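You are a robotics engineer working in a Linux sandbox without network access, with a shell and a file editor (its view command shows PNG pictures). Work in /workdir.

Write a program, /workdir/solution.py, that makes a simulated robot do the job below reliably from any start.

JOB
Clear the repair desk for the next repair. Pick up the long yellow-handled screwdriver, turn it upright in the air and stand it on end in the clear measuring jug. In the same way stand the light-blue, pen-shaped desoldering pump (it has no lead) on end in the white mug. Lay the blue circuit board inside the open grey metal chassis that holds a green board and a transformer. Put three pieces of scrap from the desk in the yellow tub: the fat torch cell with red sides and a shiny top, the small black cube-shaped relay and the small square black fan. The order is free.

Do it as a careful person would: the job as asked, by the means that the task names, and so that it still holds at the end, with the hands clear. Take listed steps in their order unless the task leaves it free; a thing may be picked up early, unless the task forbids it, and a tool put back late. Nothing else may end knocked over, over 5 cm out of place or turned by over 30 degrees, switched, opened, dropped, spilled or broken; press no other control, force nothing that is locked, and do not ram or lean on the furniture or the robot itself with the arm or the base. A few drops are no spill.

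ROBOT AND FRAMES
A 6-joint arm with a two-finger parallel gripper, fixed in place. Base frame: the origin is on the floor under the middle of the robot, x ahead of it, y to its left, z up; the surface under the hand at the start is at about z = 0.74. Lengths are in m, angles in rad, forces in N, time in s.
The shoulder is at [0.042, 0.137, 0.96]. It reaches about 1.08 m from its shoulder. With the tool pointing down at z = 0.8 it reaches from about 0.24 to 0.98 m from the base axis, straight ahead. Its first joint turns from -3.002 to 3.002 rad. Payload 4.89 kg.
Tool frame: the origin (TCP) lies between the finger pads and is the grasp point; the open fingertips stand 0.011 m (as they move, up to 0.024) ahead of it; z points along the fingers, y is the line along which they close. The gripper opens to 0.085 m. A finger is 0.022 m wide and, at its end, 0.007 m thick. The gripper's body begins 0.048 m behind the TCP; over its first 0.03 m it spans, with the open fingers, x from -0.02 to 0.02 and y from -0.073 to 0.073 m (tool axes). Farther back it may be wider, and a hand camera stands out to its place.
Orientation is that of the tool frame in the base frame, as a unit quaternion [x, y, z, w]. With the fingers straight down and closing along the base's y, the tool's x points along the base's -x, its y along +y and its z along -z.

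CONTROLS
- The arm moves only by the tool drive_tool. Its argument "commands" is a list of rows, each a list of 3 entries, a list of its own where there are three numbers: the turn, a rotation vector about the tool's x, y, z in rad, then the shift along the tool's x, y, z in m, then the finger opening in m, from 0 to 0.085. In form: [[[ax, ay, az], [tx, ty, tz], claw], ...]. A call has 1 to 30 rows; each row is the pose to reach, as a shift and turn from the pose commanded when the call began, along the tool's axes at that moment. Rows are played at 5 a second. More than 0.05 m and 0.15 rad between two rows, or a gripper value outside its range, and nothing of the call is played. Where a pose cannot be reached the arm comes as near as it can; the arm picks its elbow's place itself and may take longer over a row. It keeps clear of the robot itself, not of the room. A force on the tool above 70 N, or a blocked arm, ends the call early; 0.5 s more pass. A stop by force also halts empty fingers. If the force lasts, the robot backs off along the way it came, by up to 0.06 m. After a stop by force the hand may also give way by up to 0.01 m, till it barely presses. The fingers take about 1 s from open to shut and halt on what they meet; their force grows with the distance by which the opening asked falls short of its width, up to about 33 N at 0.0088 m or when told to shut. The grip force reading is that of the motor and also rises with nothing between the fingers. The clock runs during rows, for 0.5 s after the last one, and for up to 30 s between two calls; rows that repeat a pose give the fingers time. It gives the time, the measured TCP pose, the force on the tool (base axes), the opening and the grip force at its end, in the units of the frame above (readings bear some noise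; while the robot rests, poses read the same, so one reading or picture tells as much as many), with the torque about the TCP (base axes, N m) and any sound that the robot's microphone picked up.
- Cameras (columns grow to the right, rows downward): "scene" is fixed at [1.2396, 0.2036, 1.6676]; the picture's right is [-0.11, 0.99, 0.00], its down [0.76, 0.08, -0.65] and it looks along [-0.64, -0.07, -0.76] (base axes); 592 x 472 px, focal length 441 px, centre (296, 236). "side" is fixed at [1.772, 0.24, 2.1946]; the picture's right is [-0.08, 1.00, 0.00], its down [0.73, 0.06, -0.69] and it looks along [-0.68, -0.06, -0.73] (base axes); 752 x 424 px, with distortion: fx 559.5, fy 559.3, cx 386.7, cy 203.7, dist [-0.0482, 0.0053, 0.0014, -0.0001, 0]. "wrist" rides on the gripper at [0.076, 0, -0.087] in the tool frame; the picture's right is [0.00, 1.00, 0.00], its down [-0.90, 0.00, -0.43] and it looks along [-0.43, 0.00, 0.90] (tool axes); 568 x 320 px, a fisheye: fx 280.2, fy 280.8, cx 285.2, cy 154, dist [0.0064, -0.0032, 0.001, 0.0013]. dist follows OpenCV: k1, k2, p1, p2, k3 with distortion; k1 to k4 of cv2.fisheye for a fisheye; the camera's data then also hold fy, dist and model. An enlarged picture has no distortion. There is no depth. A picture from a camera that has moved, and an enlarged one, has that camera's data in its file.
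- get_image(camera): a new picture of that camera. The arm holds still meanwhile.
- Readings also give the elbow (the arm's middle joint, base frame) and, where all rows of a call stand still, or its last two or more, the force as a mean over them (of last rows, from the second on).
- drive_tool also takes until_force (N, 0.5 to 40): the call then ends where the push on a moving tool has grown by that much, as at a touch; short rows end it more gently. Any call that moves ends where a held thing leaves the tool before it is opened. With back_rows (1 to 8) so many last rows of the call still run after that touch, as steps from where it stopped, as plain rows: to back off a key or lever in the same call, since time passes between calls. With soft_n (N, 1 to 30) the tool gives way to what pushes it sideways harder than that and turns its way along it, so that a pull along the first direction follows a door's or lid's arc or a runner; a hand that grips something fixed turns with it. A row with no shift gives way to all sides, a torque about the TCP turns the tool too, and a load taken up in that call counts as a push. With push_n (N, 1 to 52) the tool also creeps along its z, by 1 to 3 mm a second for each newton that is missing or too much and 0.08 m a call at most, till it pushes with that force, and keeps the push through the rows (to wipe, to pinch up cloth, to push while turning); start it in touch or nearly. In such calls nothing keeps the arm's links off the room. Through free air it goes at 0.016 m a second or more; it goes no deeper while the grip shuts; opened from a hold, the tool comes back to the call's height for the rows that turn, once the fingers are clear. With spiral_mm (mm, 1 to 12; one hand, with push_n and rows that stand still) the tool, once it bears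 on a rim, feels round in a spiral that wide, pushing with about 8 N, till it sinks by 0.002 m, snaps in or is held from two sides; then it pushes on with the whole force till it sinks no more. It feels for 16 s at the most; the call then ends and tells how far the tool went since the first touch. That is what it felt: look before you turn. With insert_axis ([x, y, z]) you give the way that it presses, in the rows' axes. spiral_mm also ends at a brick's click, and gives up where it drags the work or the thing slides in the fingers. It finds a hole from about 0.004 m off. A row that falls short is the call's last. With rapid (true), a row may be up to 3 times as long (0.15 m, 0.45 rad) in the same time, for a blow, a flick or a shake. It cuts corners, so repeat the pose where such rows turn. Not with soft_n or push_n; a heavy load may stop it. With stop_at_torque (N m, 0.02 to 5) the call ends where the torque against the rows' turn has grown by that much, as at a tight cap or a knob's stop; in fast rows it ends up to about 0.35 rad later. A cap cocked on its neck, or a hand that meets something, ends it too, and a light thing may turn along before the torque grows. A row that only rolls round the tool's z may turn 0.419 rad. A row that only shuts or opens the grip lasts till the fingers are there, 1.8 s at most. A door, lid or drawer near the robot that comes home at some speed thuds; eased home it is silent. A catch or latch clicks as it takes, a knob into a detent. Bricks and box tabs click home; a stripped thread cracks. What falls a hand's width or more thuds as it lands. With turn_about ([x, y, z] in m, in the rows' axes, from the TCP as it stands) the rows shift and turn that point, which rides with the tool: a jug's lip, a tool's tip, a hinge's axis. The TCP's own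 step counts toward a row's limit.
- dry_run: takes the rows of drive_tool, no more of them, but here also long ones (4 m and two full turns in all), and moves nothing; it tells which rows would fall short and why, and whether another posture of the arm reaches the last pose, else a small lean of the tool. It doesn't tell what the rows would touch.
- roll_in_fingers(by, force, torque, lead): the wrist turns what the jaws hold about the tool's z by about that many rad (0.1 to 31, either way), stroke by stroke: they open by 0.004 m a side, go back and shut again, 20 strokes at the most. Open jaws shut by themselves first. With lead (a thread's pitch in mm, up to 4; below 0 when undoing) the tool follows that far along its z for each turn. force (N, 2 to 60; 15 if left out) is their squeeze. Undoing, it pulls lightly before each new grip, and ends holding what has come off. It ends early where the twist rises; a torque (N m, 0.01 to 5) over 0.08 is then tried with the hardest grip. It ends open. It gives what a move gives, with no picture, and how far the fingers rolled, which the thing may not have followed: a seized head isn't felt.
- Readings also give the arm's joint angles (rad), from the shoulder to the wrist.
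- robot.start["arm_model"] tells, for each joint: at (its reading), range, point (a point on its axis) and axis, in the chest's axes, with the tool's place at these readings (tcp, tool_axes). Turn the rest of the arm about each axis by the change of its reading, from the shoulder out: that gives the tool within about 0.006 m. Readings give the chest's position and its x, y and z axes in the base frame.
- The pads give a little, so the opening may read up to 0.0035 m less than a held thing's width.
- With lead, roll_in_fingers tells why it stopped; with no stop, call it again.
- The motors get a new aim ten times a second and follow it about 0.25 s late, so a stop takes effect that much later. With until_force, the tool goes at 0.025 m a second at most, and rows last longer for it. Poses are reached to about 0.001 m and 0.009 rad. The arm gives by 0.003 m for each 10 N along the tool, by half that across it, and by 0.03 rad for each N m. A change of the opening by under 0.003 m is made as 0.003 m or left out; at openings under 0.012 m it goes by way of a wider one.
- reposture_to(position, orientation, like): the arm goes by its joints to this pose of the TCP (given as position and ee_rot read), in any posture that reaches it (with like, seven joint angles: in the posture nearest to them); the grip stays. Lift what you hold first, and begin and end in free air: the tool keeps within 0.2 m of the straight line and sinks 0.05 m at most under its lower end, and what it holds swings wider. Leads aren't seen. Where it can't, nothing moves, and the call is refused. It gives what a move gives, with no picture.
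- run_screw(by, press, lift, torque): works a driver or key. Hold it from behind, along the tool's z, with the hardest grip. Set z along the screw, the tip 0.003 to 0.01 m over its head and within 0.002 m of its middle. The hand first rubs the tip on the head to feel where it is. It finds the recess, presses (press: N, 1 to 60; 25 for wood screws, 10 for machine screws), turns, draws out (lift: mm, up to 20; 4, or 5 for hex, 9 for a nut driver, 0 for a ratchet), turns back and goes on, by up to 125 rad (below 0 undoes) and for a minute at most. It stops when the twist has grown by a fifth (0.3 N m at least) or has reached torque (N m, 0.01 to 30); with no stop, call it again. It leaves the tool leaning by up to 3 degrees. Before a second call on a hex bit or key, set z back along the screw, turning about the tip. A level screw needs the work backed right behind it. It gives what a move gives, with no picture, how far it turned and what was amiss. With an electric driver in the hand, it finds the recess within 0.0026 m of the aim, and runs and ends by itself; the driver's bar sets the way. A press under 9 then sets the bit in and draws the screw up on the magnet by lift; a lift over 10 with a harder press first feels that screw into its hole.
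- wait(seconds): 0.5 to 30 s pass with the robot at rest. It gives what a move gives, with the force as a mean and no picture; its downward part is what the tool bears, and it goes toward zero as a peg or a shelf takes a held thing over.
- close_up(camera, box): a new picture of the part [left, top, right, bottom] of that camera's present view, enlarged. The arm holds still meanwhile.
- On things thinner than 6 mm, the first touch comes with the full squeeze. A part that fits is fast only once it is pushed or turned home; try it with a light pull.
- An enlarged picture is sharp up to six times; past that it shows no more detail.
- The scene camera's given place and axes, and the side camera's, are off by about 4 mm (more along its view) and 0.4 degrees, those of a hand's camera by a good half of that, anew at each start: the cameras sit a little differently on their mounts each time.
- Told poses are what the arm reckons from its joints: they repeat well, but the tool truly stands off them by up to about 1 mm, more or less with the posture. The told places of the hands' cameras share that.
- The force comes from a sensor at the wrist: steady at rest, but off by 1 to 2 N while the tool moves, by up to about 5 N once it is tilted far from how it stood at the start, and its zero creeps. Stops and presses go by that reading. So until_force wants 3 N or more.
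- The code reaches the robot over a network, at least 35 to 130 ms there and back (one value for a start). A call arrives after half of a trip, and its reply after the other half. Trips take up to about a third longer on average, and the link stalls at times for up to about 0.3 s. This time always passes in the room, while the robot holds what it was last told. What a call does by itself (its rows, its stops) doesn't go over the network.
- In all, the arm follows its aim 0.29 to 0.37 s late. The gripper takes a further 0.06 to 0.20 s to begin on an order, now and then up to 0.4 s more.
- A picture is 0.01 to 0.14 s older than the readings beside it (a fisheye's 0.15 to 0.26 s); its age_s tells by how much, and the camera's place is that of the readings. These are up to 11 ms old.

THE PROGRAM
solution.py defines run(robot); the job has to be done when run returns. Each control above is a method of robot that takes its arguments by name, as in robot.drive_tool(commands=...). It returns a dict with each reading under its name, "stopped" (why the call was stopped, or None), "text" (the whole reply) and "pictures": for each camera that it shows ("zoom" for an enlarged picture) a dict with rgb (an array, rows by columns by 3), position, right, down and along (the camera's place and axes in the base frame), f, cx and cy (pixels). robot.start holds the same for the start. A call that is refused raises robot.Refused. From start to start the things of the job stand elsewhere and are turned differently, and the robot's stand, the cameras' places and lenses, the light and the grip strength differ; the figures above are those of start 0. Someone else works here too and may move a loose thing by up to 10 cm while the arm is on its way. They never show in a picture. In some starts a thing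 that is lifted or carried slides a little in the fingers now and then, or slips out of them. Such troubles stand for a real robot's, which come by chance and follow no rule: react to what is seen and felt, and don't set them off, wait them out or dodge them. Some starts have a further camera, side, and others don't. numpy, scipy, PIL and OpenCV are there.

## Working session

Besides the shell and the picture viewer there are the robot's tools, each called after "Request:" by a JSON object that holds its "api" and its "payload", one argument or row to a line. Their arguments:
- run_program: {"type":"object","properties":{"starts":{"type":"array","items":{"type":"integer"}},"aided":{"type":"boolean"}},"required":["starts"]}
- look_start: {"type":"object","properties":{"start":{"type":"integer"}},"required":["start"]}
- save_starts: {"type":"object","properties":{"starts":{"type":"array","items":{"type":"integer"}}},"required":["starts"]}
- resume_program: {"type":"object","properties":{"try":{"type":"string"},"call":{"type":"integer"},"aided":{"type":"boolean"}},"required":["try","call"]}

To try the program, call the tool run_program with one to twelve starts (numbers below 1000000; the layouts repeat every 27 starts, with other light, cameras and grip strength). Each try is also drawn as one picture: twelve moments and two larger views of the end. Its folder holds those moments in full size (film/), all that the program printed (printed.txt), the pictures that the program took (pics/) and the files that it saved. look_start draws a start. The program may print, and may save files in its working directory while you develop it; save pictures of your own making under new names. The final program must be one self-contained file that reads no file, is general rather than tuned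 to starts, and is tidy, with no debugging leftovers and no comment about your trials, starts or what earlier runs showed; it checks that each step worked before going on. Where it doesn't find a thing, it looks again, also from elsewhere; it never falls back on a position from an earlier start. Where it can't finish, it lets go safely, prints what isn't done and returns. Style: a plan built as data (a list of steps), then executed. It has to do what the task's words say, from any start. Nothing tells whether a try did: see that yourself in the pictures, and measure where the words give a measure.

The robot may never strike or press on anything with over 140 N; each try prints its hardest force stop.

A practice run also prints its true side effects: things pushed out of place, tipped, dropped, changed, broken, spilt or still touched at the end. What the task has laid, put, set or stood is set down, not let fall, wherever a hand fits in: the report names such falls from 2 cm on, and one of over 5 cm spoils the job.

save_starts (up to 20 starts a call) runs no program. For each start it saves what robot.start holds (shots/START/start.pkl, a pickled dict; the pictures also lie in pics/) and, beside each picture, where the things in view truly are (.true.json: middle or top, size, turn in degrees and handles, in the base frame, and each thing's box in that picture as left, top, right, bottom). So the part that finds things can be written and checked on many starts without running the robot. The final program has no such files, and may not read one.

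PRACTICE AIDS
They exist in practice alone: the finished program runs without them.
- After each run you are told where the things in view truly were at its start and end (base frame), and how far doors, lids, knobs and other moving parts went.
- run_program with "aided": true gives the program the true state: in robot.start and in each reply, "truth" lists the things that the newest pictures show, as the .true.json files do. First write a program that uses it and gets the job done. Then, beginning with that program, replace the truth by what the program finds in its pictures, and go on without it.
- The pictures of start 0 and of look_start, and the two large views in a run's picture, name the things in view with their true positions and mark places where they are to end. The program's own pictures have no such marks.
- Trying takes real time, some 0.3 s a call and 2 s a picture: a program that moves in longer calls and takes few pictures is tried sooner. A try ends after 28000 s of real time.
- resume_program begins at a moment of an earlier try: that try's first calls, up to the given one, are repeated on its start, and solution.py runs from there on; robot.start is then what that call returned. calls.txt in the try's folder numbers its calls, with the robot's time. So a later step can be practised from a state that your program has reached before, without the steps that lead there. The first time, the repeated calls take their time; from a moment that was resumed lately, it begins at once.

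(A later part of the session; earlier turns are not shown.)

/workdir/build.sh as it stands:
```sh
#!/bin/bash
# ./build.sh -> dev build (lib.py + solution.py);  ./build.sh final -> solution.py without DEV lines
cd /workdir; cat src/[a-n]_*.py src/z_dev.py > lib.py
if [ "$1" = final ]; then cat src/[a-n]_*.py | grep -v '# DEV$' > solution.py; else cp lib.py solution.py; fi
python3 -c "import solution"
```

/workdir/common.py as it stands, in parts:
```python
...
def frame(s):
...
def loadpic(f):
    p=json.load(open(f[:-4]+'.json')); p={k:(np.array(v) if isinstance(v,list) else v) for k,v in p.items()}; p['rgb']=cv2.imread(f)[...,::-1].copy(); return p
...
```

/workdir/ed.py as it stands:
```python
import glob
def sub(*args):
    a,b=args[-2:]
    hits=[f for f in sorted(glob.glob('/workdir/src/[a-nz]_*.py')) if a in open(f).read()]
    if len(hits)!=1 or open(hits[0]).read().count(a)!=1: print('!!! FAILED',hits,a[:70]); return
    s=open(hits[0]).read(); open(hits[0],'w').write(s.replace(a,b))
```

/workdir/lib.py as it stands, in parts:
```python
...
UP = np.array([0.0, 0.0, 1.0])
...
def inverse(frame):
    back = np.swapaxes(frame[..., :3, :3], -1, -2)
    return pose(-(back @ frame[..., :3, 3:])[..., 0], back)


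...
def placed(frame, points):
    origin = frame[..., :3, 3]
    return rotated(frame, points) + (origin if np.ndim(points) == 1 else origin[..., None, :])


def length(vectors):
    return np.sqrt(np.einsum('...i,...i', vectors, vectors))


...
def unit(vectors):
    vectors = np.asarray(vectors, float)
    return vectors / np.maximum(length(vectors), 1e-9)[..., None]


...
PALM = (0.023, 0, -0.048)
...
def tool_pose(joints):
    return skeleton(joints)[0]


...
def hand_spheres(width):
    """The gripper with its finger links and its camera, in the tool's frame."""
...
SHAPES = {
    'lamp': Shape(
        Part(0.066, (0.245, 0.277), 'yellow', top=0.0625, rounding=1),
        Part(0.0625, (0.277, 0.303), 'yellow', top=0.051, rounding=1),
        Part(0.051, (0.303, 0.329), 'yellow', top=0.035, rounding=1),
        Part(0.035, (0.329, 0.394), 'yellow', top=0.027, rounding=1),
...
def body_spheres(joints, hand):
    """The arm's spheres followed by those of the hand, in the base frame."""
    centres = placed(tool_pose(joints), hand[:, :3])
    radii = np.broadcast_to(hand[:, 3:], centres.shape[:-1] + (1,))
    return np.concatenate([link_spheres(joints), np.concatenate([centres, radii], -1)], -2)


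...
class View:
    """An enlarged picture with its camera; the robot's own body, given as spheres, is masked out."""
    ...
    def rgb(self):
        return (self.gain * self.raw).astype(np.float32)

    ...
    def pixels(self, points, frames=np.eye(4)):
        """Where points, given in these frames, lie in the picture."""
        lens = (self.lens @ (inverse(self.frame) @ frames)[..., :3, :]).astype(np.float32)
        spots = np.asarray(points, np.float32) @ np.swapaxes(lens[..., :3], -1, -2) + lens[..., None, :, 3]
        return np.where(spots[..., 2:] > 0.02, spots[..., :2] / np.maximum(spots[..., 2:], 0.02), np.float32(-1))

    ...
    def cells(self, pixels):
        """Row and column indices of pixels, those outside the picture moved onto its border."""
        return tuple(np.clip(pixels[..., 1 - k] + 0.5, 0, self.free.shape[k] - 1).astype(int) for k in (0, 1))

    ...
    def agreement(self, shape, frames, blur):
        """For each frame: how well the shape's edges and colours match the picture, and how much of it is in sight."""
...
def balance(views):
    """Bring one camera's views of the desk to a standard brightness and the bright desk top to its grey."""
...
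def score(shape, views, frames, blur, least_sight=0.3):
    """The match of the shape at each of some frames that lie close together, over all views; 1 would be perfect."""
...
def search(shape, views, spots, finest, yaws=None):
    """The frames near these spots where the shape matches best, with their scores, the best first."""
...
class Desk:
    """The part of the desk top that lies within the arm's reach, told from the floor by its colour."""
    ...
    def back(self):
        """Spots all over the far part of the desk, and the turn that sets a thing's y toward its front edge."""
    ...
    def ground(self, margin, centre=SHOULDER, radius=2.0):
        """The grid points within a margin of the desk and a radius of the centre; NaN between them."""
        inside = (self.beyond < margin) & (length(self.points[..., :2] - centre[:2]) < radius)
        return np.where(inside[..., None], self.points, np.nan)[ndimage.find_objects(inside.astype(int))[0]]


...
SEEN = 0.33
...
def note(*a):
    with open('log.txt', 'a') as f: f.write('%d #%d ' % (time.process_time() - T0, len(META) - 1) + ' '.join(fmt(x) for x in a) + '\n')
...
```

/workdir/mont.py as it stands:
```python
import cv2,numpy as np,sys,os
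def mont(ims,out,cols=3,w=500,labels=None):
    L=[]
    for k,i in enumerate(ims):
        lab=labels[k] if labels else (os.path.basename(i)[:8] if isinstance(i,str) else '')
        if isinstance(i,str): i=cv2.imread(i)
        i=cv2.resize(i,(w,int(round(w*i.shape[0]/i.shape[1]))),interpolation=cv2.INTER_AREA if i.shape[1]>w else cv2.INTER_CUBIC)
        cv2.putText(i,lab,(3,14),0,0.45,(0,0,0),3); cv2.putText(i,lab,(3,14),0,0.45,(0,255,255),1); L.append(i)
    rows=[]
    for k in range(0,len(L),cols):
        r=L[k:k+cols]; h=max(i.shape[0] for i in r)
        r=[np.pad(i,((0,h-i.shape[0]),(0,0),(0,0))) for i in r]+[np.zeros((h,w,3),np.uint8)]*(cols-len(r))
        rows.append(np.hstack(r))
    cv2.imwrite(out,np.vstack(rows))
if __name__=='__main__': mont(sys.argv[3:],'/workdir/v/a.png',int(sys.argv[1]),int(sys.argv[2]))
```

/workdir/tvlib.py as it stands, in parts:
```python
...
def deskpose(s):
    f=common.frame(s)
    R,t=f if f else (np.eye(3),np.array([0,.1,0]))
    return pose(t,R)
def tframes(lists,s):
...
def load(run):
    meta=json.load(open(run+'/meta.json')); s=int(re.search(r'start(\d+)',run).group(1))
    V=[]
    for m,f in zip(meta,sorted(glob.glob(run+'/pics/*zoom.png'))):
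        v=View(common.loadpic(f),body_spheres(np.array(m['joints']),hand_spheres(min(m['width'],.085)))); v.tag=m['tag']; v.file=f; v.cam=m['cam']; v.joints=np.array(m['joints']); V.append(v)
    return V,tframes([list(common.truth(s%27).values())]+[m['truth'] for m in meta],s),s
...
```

View /workdir/runs/026_start999/film.png

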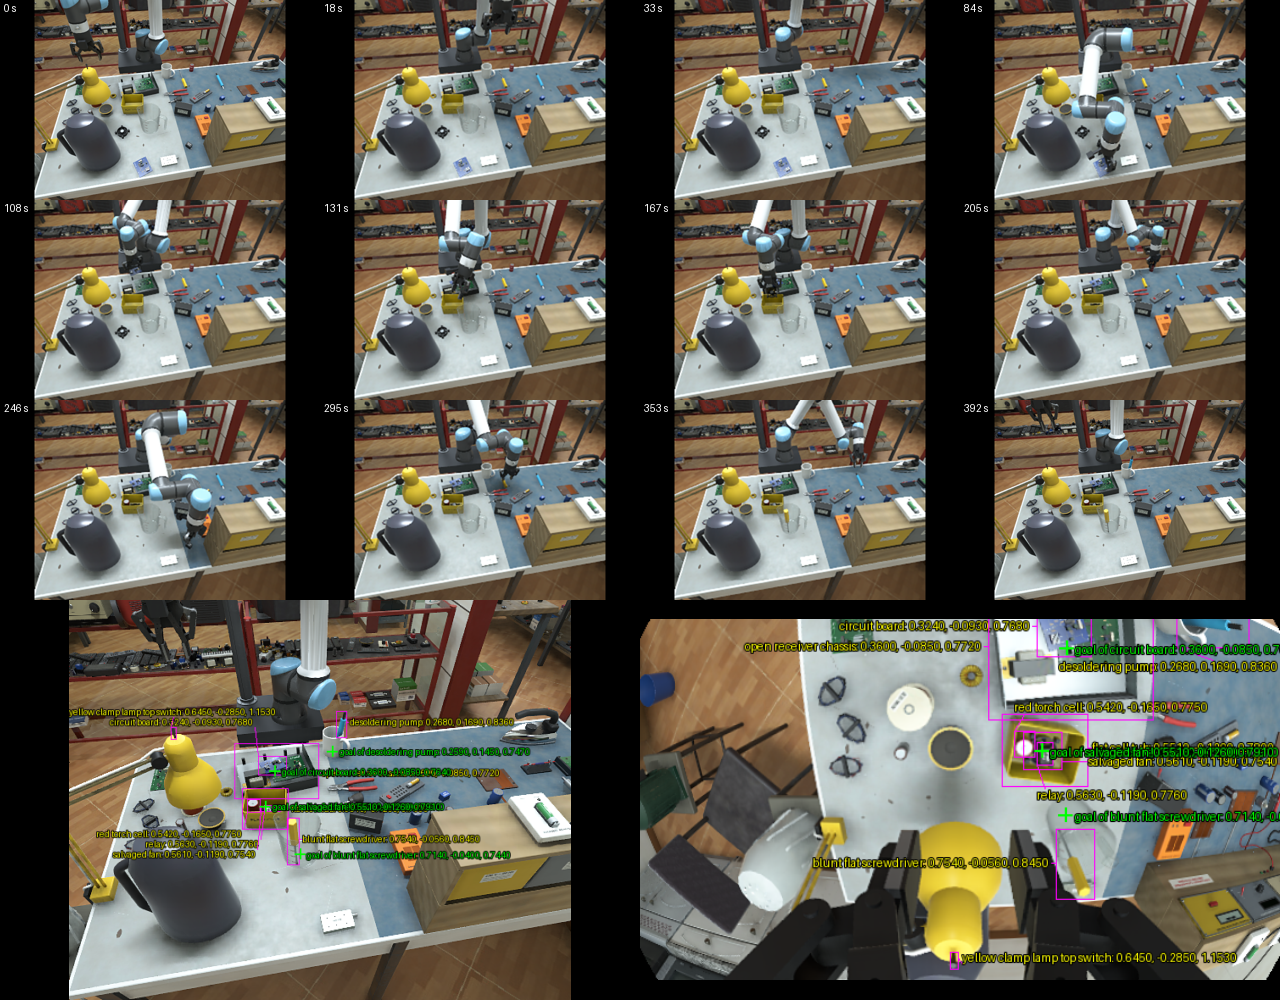

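```bash
cd /workdir && cat ts.py; sed -n 1,60p tvlib.py; python3 lg.py 026_1002 -v | sed -n 1,20p | cut -c1-200
```

```text
# offline survey on saved runs: ts.py part nparts [globs]
from tvlib import *
import lib,types
R=sorted(sum([glob.glob('runs/'+a+'*') for a in (sys.argv[3:] or ['012','015','018'])],[]))
for run in R[int(sys.argv[1])::int(sys.argv[2])]:
    s=int(run.split('start')[1]); m=json.load(open(run+'/meta.json')); F=sorted(glob.glob(run+'/pics/*zoom.png')); N=[]
    lib.note=lambda *a:N.append(a); lib.dump=lambda *a:None
    n=next(k for k in range(1,30) if m[k]['cam']=='scene')+4
    V=[View(common.loadpic(F[k]),body_spheres(np.array(m[k]['joints']),hand_spheres(min(m[k]['width'],.085)))) for k in range(n)]
    Wr=[v for v,x in zip(V,m) if x['cam']=='wrist']; Sc=V[len(Wr):]
    for v,x in zip(Wr,m): v.beside_robot[int(v.pixels([PALM],tool_pose(np.array(x['joints'])))[0,1]):]=0
    S=Scout.__new__(Scout); S.room=Room(); S.hand=types.SimpleNamespace(glide=lambda *a:None,aim=np.eye(4),carried=lambda:[]); S.wrist_shift=S.scene_shift=np.eye(4); S.sweep=lambda:(Wr,Sc)
    t=time.time(); S.survey(); T=tframes([list(common.truth(k).values()) for k in range(s%27,40,27)]+[x['truth'] for x in m[:n]],s%27); o=[]
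    for a in N:
        if a[0]=='cand': nm=a[1]; mk=[x[1] for x in a[2]]+[0]
        elif a[0]=='cabinet': nm='cabinet'; mk=[a[2],0]
        else: continue
        e=1000*apart(S.room.where[nm],T[nm]) if nm in S.room.where and nm in T else -1
        o.append('%s%d'%(nm[:2],100*mk[0])+('/%d'%(100*mk[1]) if mk[1]>mk[0]-.17 else '')+('(**%dmm)'%e if e>12 or e<0 else ''))
    print(run[5:].replace('start',''),' '.join(o),'%ds'%(time.time()-t),flush=True)
import json,glob,time,sys,re
import numpy as np,cv2
from lib import *
import common
from mont import mont
TN={'cell':'red torch cell','tub':'flat cell tub','screwdriver':'blunt flat screwdriver','jug':'jug','pump':'desoldering pump','mug':'test mug','board':'circuit board','chassis':'open receiver chassis','relay':'relay','fan':'salvaged fan'}
def deskpose(s):
    f=common.frame(s)
    R,t=f if f else (np.eye(3),np.array([0,.1,0]))
    return pose(t,R)
def tframes(lists,s):
    T={};Y={}
    for L in lists:
        for t in L:
            if t['name']=='relay' and t['size'][2]<0.02: continue
            if 'centre' in t: Y.setdefault(t['name'],t.get('yaw',0))
            if t['name'] not in T or ('top' in t and 'top' not in T[t['name']]): T[t['name']]=t
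    F={}
    for n,tn in TN.items():
        if tn in T:
            t=T[tn]; c=t.get('top',t.get('centre')); F[n]=on_desk(c[0],c[1],np.radians(Y.get(tn,t['yaw'])))
            if 'top' not in t and n=='mug': F[n]=F[n]@at(-.017,0)
    D=deskpose(s)
    F['lamp']=D@on_desk(.648,-.283,-1.23);F['steam cleaner']=D@on_desk(.859,-.308,-np.pi/2);F['cabinet']=D@on_desk(.929,.383,np.pi/2)
    return F
def load(run):
    meta=json.load(open(run+'/meta.json')); s=int(re.search(r'start(\d+)',run).group(1))
    V=[]
    for m,f in zip(meta,sorted(glob.glob(run+'/pics/*zoom.png'))):
        v=View(common.loadpic(f),body_spheres(np.array(m['joints']),hand_spheres(min(m['width'],.085)))); v.tag=m['tag']; v.file=f; v.cam=m['cam']; v.joints=np.array(m['joints']); V.append(v)
    return V,tframes([list(common.truth(s%27).values())]+[m['truth'] for m in meta],s),s
def overlay(v,shape,frames,pad=1.5,size=300,cols=[(0,0,255),(0,255,0),(255,0,255)]):
    c=v.pixels(shape.corners,frames[0]); m=(c.min(0)+c.max(0))/2; h=min(400,np.ptp(c,axis=0).max()/2*pad)
    if h==400: m=np.array(v.rgb.shape[1::-1])/2; h=300
    k=size/2/h; M=np.array([[k,0,size/2-k*m[0]],[0,k,size/2-k*m[1]]])
    im=v.rgb[...,::-1].clip(0,255).astype(np.uint8); im[v.free==0,1]//=2
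    im=cv2.warpAffine(im,M,(size,size),flags=cv2.INTER_CUBIC)
    p,r,a,b,cr,_=shape.edges
    for F,col in zip(frames,cols):
        e=placed(inverse(F),v.eye); fa,fb=((e-p)*a).sum(1)>0,((e-p)*b).sum(1)>0
        ok=(fa!=fb)|((cr>0)&(fa|shape.clear))
        for q in v.pixels(p[ok],F):
            q=M@np.r_[q,1]
            if np.abs(q).max()<5000: cv2.circle(im,(int(q[0]*8),int(q[1]*8)),8,col,-1,cv2.LINE_AA,3)
    return im
RUNS=sorted(glob.glob('runs/006*'))+['runs/005_start25']
def views_of(shape, views, frame):
    return [view for view in views if view.free[view.cells(view.pixels(shape.edges[0], frame))].mean() > 0.12]


def one(run,k):
    run=run if run.startswith('runs') else 'runs/'+run
    m=json.load(open(run+'/meta.json')); f=sorted(glob.glob(run+'/pics/*zoom.png'))[k]
    v=View(common.loadpic(f),body_spheres(np.array(m[k]['joints']),hand_spheres(min(m[k]['width'],.085))))
    if m[k]['cam']=='wrist':
        sh=re.search(r'wrist shift \[(.*?)\]',open(run+'/log.txt').read()).group(1)
        v.frame=v.frame@pose(np.array(sh.split(),float)/1000); v.beside_robot[int(v.pixels([PALM],tool_pose(np.array(m[k]['joints'])))[0,1]):]=0
    else: v.frame=np.load(run+'/clutter.npz')['shift']@v.frame
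    Z=np.load(run+'/clutter.npz')
    if 'wg' in Z: v.gain=Z['wg' if m[k]['cam']=='wrist' else 'sg']
== 026_start1002 lean 0.090 
#15 cabinet [.117 .613] .137 -1.320
#17 grasp [.366 .000 -.931] .082 .164 1.638
#20 shut board .054 [1.100 -1.600 .400]
#21 load board [1.297 -.297 -.903] [.030 -.035 .040] .531 .429 .054
#21 placing .775 [.059 -.048 .006] [.015 -.034 .999] .008 [.384 .007 -.923]
#22 load board [.169 -.055 .021] [.016 .002 .002] .479 .451 .054
#22 stop 112.6 row 23: force [1.300 -1.500 .300] [.420 -.022 .771] .054
#22 down .000 [1.300 -1.500 .300]
#24 done? board .595 [.059 -.048 .006] [.072 -.091 .993]
#24 DONE board 117.1
#26 grasp [-.000 .000 -1.000] .083 .088 1.389
#29 shut fan .060 [-.700 .000 3.4]
#30 load fan [-.971 1.357 1.606] [-.005 .003 -.001] .529 .460 .060
#30 placing 1.569 [-.012 .001 .029] [.039 -.116 .992] .004 [.122 -.042 -.992]
#31 load fan [-.639 .895 1.853] [-.002 .011 .012] .574 .510 .060
#31 down -.004 [.000 -.500 -.500]
#33 done? fan .628 [-.005 .004 .005] [-.038 .089 .995]
#33 DONE fan 164.2
#35 grasp [.000 .000 -1.000] .057 .070 1.668
```

```bash
cd /workdir && cat > td.py <<'E'
from tvlib import *
import lib,types
def survey_views(run):
    m=json.load(open(run+'/meta.json')); F=sorted(glob.glob(run+'/pics/*zoom.png'))
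    n=next(k for k in range(1,30) if m[k]['cam']=='scene')
    while m[n]['cam']=='scene': n+=1
    V=[View(common.loadpic(F[k]),body_spheres(np.array(m[k]['joints']),hand_spheres(min(m[k]['width'],.085)))) for k in range(n)]
    Wr=[v for v,x in zip(V,m) if x['cam']=='wrist']; Sc=V[len(Wr):]
    for v,x in zip(Wr,m): v.beside_robot[int(v.pixels([PALM],tool_pose(np.array(x['joints'])))[0,1]):]=0
    balance(Wr);balance(Sc)
    return Wr,Sc
if __name__=='__main__':
  ims=[]
  for run in sorted(sum([glob.glob('runs/'+a+'*') for a in sys.argv[1:]],[])):
    s=int(run.split('start')[1]); Wr,Sc=survey_views(run); D=Desk(Wr+Sc); P=deskpose(s%27)
    yaw=(D.back()[1]-np.arctan2(P[1,0],P[0,0])-np.pi/2+np.pi)%(2*np.pi)-np.pi
    L=np.sort(length(np.roll(D.corners,1,0)-D.corners))[::-1]
    print(run[5:],s%27,'%.2f'%yaw,L[:3].round(2),flush=True)
    if abs(yaw)>.1:
        print(placed(inverse(P),D.corners)[:,:2].round(2).tolist())
        acc=np.zeros(D.points.shape);w=np.zeros(D.points.shape[:2])+1e-6
        for v in Wr+Sc:
            c=v.cells(v.pixels(D.points)); acc+=v.rgb[c]*v.beside_robot[c][...,None]; w+=v.beside_robot[c]
        im=(acc/w[...,None]).clip(0,255).astype(np.uint8)[...,::-1].copy(); im[np.abs(D.beyond)<.006]=(0,0,255); ims.append(im)
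  if ims: cv2.imwrite('v/a.png',np.hstack(ims[:3]))
E
python3 td.py 018 019 024 025 026
```

```text
018_start29 2 -0.03 [1.05 0.64 0.57]
018_start31 4 -0.04 [1.02 0.85 0.58]
018_start32 5 0.01 [1.68 0.79 0.46]
018_start42 15 -0.00 [1.45 0.59 0.5 ]
018_start46 19 -0.12 [0.93 0.85 0.72]
[[0.21, 1.17], [0.57, 1.13], [0.75, 0.96], [0.87, 0.77], [0.99, 0.07], [0.86, -0.3], [0.6, -0.6], [0.2, -0.6], [0.1, 0.24]]
018_start48 21 -0.03 [1.16 0.59 0.56]Traceback (most recent call last):
  File "/workdir/td.py", line 15, in <module>
    s=int(run.split('start')[1]); Wr,Sc=survey_views(run); D=Desk(Wr+Sc); P=deskpose(s%27)
                                        ~~~~~~~~~~~~^^^^^
  File "/workdir/td.py", line 6, in survey_views
    while m[n]['cam']=='scene': n+=1
          ~^^^
IndexError: list index out of range
```

View /workdir/v/a.png

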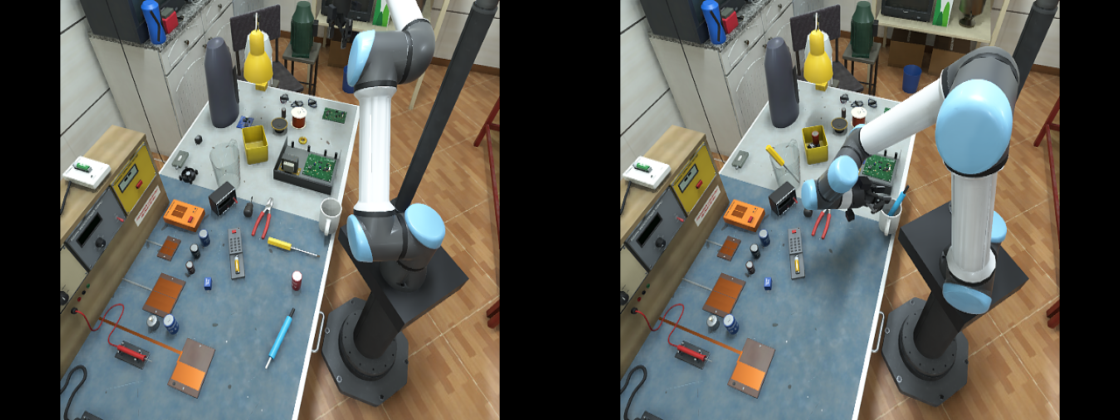

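```bash
cd /workdir && sed -i "s/while m\[n\]\['cam'\]=='scene': n+=1/n+=4/" td.py && python3 td.py 019 024 025 026
```

```text
019_start106 25 -0.05 [0.72 0.67 0.56]
019_start30 3 0.00 [1.58 0.94 0.71]
019_start35 8 0.00 [1.45 0.78 0.4 ]
019_start36 9 -0.06 [0.9  0.72 0.59]
019_start39 12 -0.07 [0.83 0.58 0.57]
019_start56 2 0.03 [0.86 0.57 0.54]
019_start75 21 -0.01 [1.4  0.58 0.57]
019_start80 26 -0.05 [0.96 0.75 0.66]
024_start109 1 0.00 [1.73 0.58 0.47]
024_start118 10 -0.00 [1.71 0.58 0.45]
024_start121 13 -0.01 [1.85 0.7  0.49]
024_start126 18 -0.02 [1.41 0.72 0.5 ]
024_start128 20 -0.09 [0.9  0.68 0.52]
024_start130 22 0.01 [1.5  0.62 0.49]
024_start131 23 -0.00 [1.35 0.6  0.56]
024_start132 24 -0.02 [0.85 0.72 0.58]
025_start114 6 0.04 [0.79 0.77 0.56]
025_start115 7 -0.01 [1.58 0.72 0.65]
025_start119 11 -0.05 [0.91 0.79 0.52]
025_start122 14 0.00 [1.56 0.71 0.65]
025_start124 16 0.01 [1.59 0.65 0.6 ]
025_start125 17 -0.00 [1.58 0.6  0.55]
025_start133 25 0.00 [1.68 0.55 0.51]
025_start134 26 -0.07 [0.9  0.8  0.47]
026_start1000 1 -0.00 [1.5  0.59 0.46]
026_start1001 2 0.00 [1.46 0.55 0.51]
026_start1002 3 -2.90 [1.04 0.82 0.77]
[[0.18, 0.98], [0.37, 0.95], [0.6, 0.85], [0.87, 0.63], [1.12, -0.38], [1.03, -0.62], [0.83, -0.89], [0.18, -0.6], [0.15, 0.16]]
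026_start1003 4 0.04 [0.75 0.7  0.58]
026_start1004 5 0.00 [1.44 0.78 0.52]
026_start1005 6 0.04 [0.77 0.58 0.55]
026_start1006 7 0.01 [1.58 0.7  0.64]
026_start1007 8 -0.01 [1.66 0.8  0.39]
026_start999 0 0.01 [1.55 0.63 0.53]
```

View /workdir/v/a.png

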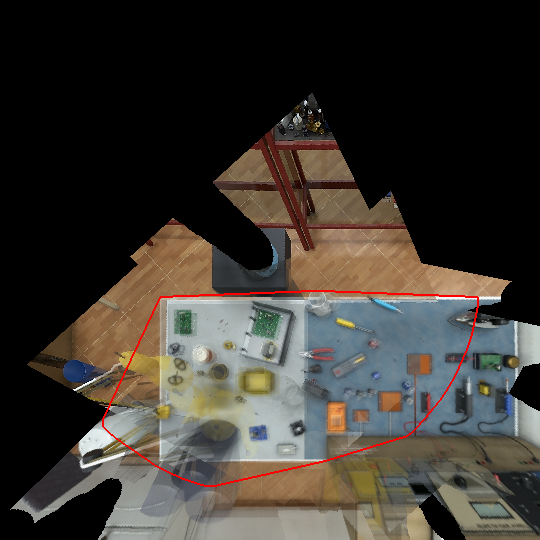

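```bash
cd /workdir && python3 - <<'E'
from ed import sub
sub("""        sides = np.roll(self.corners, 1, 0) - self.corners
        k = length(sides).argmax()
        inward = unit(np.cross(sides[k], UP))
        inward *= np.sign(inward @ (self.middle - self.corners[k]))
        spots = self.ground(0.25)[::20, ::20].reshape(-1, 3)
        return spots[(spots - self.corners[k]) @ inward > 0.5], np.arctan2(inward[0], -inward[1])
""","""        normals = np.cross(np.roll(self.corners, 1, 0) - self.corners, UP)
        normals *= np.sign(normals[0] @ (self.middle - self.corners[0]))
        behind_robot = -0.3 * self.middle
        inward = unit(normals[(normals * (self.corners - behind_robot)).sum(1) > 0].sum(0))
        spots = self.ground(0.25)[::20, ::20].reshape(-1, 3)
        return spots[spots @ inward > (self.corners @ inward).min() + 0.5], np.arctan2(inward[0], -inward[1])
""")
E
./build.sh; python3 td.py 019 024 025 026 | awk '{printf "%s:%s ",$2,$3}'; echo; grep -h ' cabinet ' runs/0{19,24,25,26}*/log.txt | awk '{printf "%s ",$6}'; echo; python3 -c "
from tvlib import *
print([tuple(inverse(deskpose(s))[:2,3].round(2).tolist()) for s in range(27)])"
```

```text
25:-0.14 1.14],:[0.67, 3:0.00 8:-0.03 9:-0.01 12:0.00 2:-0.14 1.14],:[0.66, 21:-0.08 26:0.00 1:-0.02 10:-0.00 13:-0.01 18:-0.00 20:-0.02 22:0.01 23:-0.00 24:0.01 6:-0.00 7:-0.01 11:0.00 14:0.00 16:-0.01 17:-0.00 25:0.00 26:0.00 1:-0.00 2:0.00 3:0.00 4:0.00 5:0.00 6:0.00 7:0.01 8:-0.01 0:0.06 
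0.431 0.469 0.400 0.446 0.502 0.446 0.428 0.461 0.458 0.424 0.445 0.461 0.471 0.477 0.471 0.422 0.480 0.503 0.424 0.444 0.430 0.456 0.440 0.396 0.393 0.421 0.137 0.447 0.456 0.474 0.444 0.436 0.465 
[(-0.0, -0.0), (-0.1, 0.2), (-0.1, 0.2), (-0.0, -0.1), (-0.1, 0.2), (-0.05, 0.35), (-0.1, 0.15), (-0.0, -0.1), (-0.05, 0.35), (-0.1, 0.25), (-0.1, 0.2), (-0.1, 0.15), (-0.05, 0.15), (-0.05, 0.25), (-0.0, -0.1), (-0.1, 0.25), (-0.05, 0.05), (-0.05, 0.15), (-0.05, 0.25), (-0.15, 0.25), (-0.1, 0.15), (-0.05, 0.15), (-0.05, 0.25), (-0.05, 0.15), (-0.05, 0.25), (-0.1, 0.2), (-0.15, 0.2)]
```

```bash
cd /workdir && python3 - <<'E'
from ed import sub
sub("""        behind_robot = -0.3 * self.middle
        inward = unit(normals[(normals * (self.corners - behind_robot)).sum(1) > 0].sum(0))
""","""        facing_robot = np.maximum((normals * (self.corners + 0.15 * self.middle)).sum(1), 0)
        inward = unit(facing_robot @ normals)
""")
E
./build.sh; python3 td.py 019 024 025 026 | awk '{printf "%s:%s ",$2,$3}'; echo
sed -i 's/S.hand=types.SimpleNamespace(glide=lambda \*a:None,/S.hand=types.SimpleNamespace(go=lambda *a:None,rest=np.eye(4),/' ts.py
(OMP_NUM_THREADS=1 python3 ts.py 0 2 026 019 > ts0.txt &  OMP_NUM_THREADS=1 python3 ts.py 1 2 026 019 > ts1.txt; wait); cat ts0.txt ts1.txt
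```

```text
25:-0.00 3:0.00 8:-0.00 9:-0.02 12:-0.01 2:0.01 21:-0.01 26:-0.01 1:-0.00 10:-0.00 13:-0.01 18:-0.01 20:-0.03 22:0.01 23:-0.00 24:0.01 6:-0.00 7:-0.01 11:-0.00 14:0.00 16:0.01 17:-0.00 25:0.00 26:0.00 1:-0.00 2:0.00 3:0.00 4:0.00 5:0.00 6:0.01 7:0.01 8:-0.01 0:0.01 
019_106 tu61 ch41 mu60 sc70 pu59 la57 st48 ca43 ju46 bo58 ce54 fa42 re55 36s
019_35 tu66 ch48 mu62 sc70 pu58 la56 st50 ca40 ju46 bo55 ce58 fa41 re61 35s
019_39 tu61 ch50 mu63 sc75 pu68 la27/15 st41 ca50 ju42 bo52 ce60 fa46 re60 39s
019_75 tu60 ch43 mu56 sc67 pu58 la60 st50 ca42 ju44 bo47 ce50 fa37 re54 38s
026_1000 tu68 ch44 mu62 sc72 pu61 la60 st51 ca39 ju49 bo51 ce55 fa39 re57 37s
026_1002 tu58 ch46 mu51 sc71 pu51 la55 st51 ca39 ju45 bo58 ce53 fa43 re57 36s
026_1004 tu68 ch51 mu69 sc70 pu66 la53 st52 ca45 ju43 bo57 ce49 fa42 re59 38s
026_1006 tu53 ch42 mu55 sc65 pu64 la54 st54 ca44 ju45 bo57 ce45 fa44 re57 38s
026_999 tu60 ch45 mu50 sc66 pu64 la59 st52 ca46 ju47 bo57 ce48 fa51 re65 34s
019_30 tu56 ch46 mu52 sc66 pu53 la50 st49 ca46 ju46 bo57 ce53 fa44 re56 35s
019_36 tu69 ch51 mu64 sc70 pu64 la59 st55 ca44 ju47 bo54 ce52 fa51 re63 34s
019_56 tu65 ch44 mu63 sc70 pu64 la59 st53 ca43 ju47 bo60 ce53 fa45 re56 35s
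019_80 tu67 ch45 mu67 sc72 pu66 la59 st51 ca45 ju53 bo55 ce57 fa43 re62 37s
026_1001 tu67 ch49 mu66 sc72 pu67 la58 st55 ca42 ju54 bo60 ce54 fa48 re59 36s
026_1003 tu68 ch45 mu64 sc71 pu64 la54 st50 ca44 ju43 bo50 ce53 fa43 re57 35s
026_1005 tu64 ch51 mu61 sc68 pu51 la52 st44 ca47 ju45 bo54 ce57 fa40 re63 38s
026_1007 tu68 ch49 mu64 sc70 pu56 la58 st50 ca43 ju47 bo60 ce51 fa44 re64 40s
```

```bash
cd /workdir && python3 - <<'E'
from ed import sub
sub("""        where['cabinet'] = search(SHAPES['cabinet'], views, spots, 0.002, [yaw])[0][0]
        note('cabinet', where['cabinet'][:2, 3], score(SHAPES['cabinet'], views, where['cabinet'][None], 0.002, 0.9)[0], yaw)  # DEV
""","""        for frame, mark in search(SHAPES['cabinet'], views, spots, 0.002, [yaw])[:1]:
            note('cabinet', frame[:2, 3], mark, yaw)  # DEV
            if mark > LIKELY:
                where['cabinet'] = frame
""")
sub("if match[1] > 0.2]","if match[1] > LIKELY]")
sub("SEEN = 0.33\n","LIKELY, SEEN = 0.2, 0.33\n")
E
./build.sh; grep -h 'cand lamp' runs/0{18,19,24,25,26}*/log.txt | awk '{printf "%s ",$7}'; echo;  grep -h 'cand lamp' runs/019_start39/log.txt
cat > t10.py <<'E'
from td import *
Wr,Sc=survey_views('runs/019_start39'); L=tframes([],39%27)['lamp']; ims=[]
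for v in Wr+Sc:
    a=v.agreement(SHAPES['lamp'],L[None],.002)
    if a[2][0]>.05:
        print(np.round(a,2).ravel()); ims.append(cv2.resize(v.rgb[...,::-1].clip(0,255).astype(np.uint8)*(v.free[...,None]>0),(320,300)))
cv2.imwrite('v/a.png',np.hstack(ims[:4]))
E
python3 t10.py
```

```text
0.513]] 0.535]] 0.614]] 0.530]] 0.603]] 0.539]] 0.564]] 0.557]] 0.572]] 0.515]] 0.589]] 0.589]] 0.279] 0.597]] 0.600]] 0.599]] 0.553]] 0.464] 0.485]] 0.466]] 0.342] 0.530]] 0.600]] 0.601]] 0.536]] 0.510]] 0.516]] 0.534]] 0.575]] 0.554]] 0.605]] 0.594]] 0.608]] 0.596]] 0.567]] 0.543]] 0.518]] 0.526]] 0.529]] 0.581]] 0.591]] 
16 #15 cand lamp [[[0.802 0.187] 0.279] [[0.507 0.714] 0.154]]
[0.34 0.94 0.53]
[0.59 1.   0.13]
```

View /workdir/v/a.png

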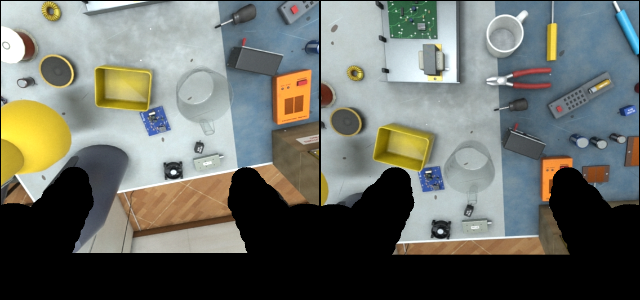

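```bash
cd /workdir && grep -H 'cand lamp' runs/024*/log.txt | grep -E '0.342|0.46' ; sed -i "s/'runs\/019_start39'/'runs\/024_start'+sys.argv[1]/; s/39%27/int(sys.argv[1])%27/" t10.py; R=$(grep -l 'cand lamp.*0.342' runs/024*/log.txt | sed 's/.*start//; s/\/.*//'); python3 t10.py $R
```

```text
runs/024_start118/log.txt:11 #15 cand lamp [[[0.187 -0.874] 0.464] [[0.727 -0.565] 0.175] [[0.746 -0.592] 0.166]]
runs/024_start126/log.txt:9 #15 cand lamp [[[0.698 -0.532] 0.466]]
runs/024_start128/log.txt:9 #15 cand lamp [[[0.839 0.223] 0.342] [[0.544 0.748] 0.151]]
[0.18 0.68 0.13]
[0.47 0.95 0.77]
[0.25 0.57 0.1 ]
[0.36 0.61 1.  ]
```

View /workdir/v/a.png

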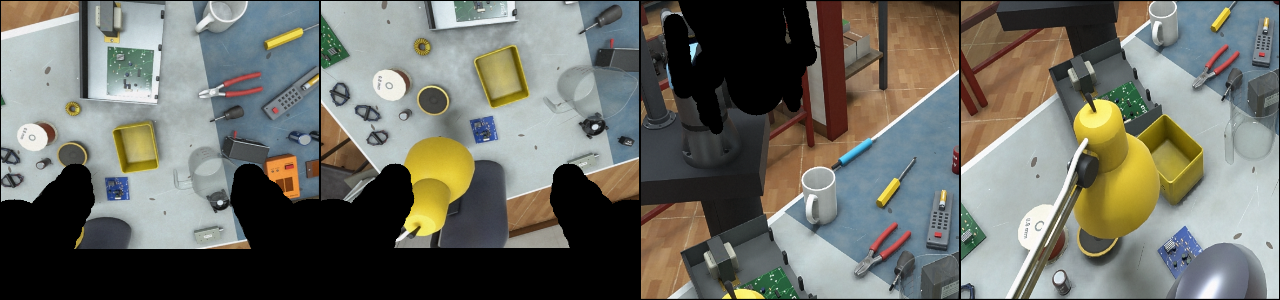

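```bash
cd /workdir; ./build.sh
```

```text
(no output)
```

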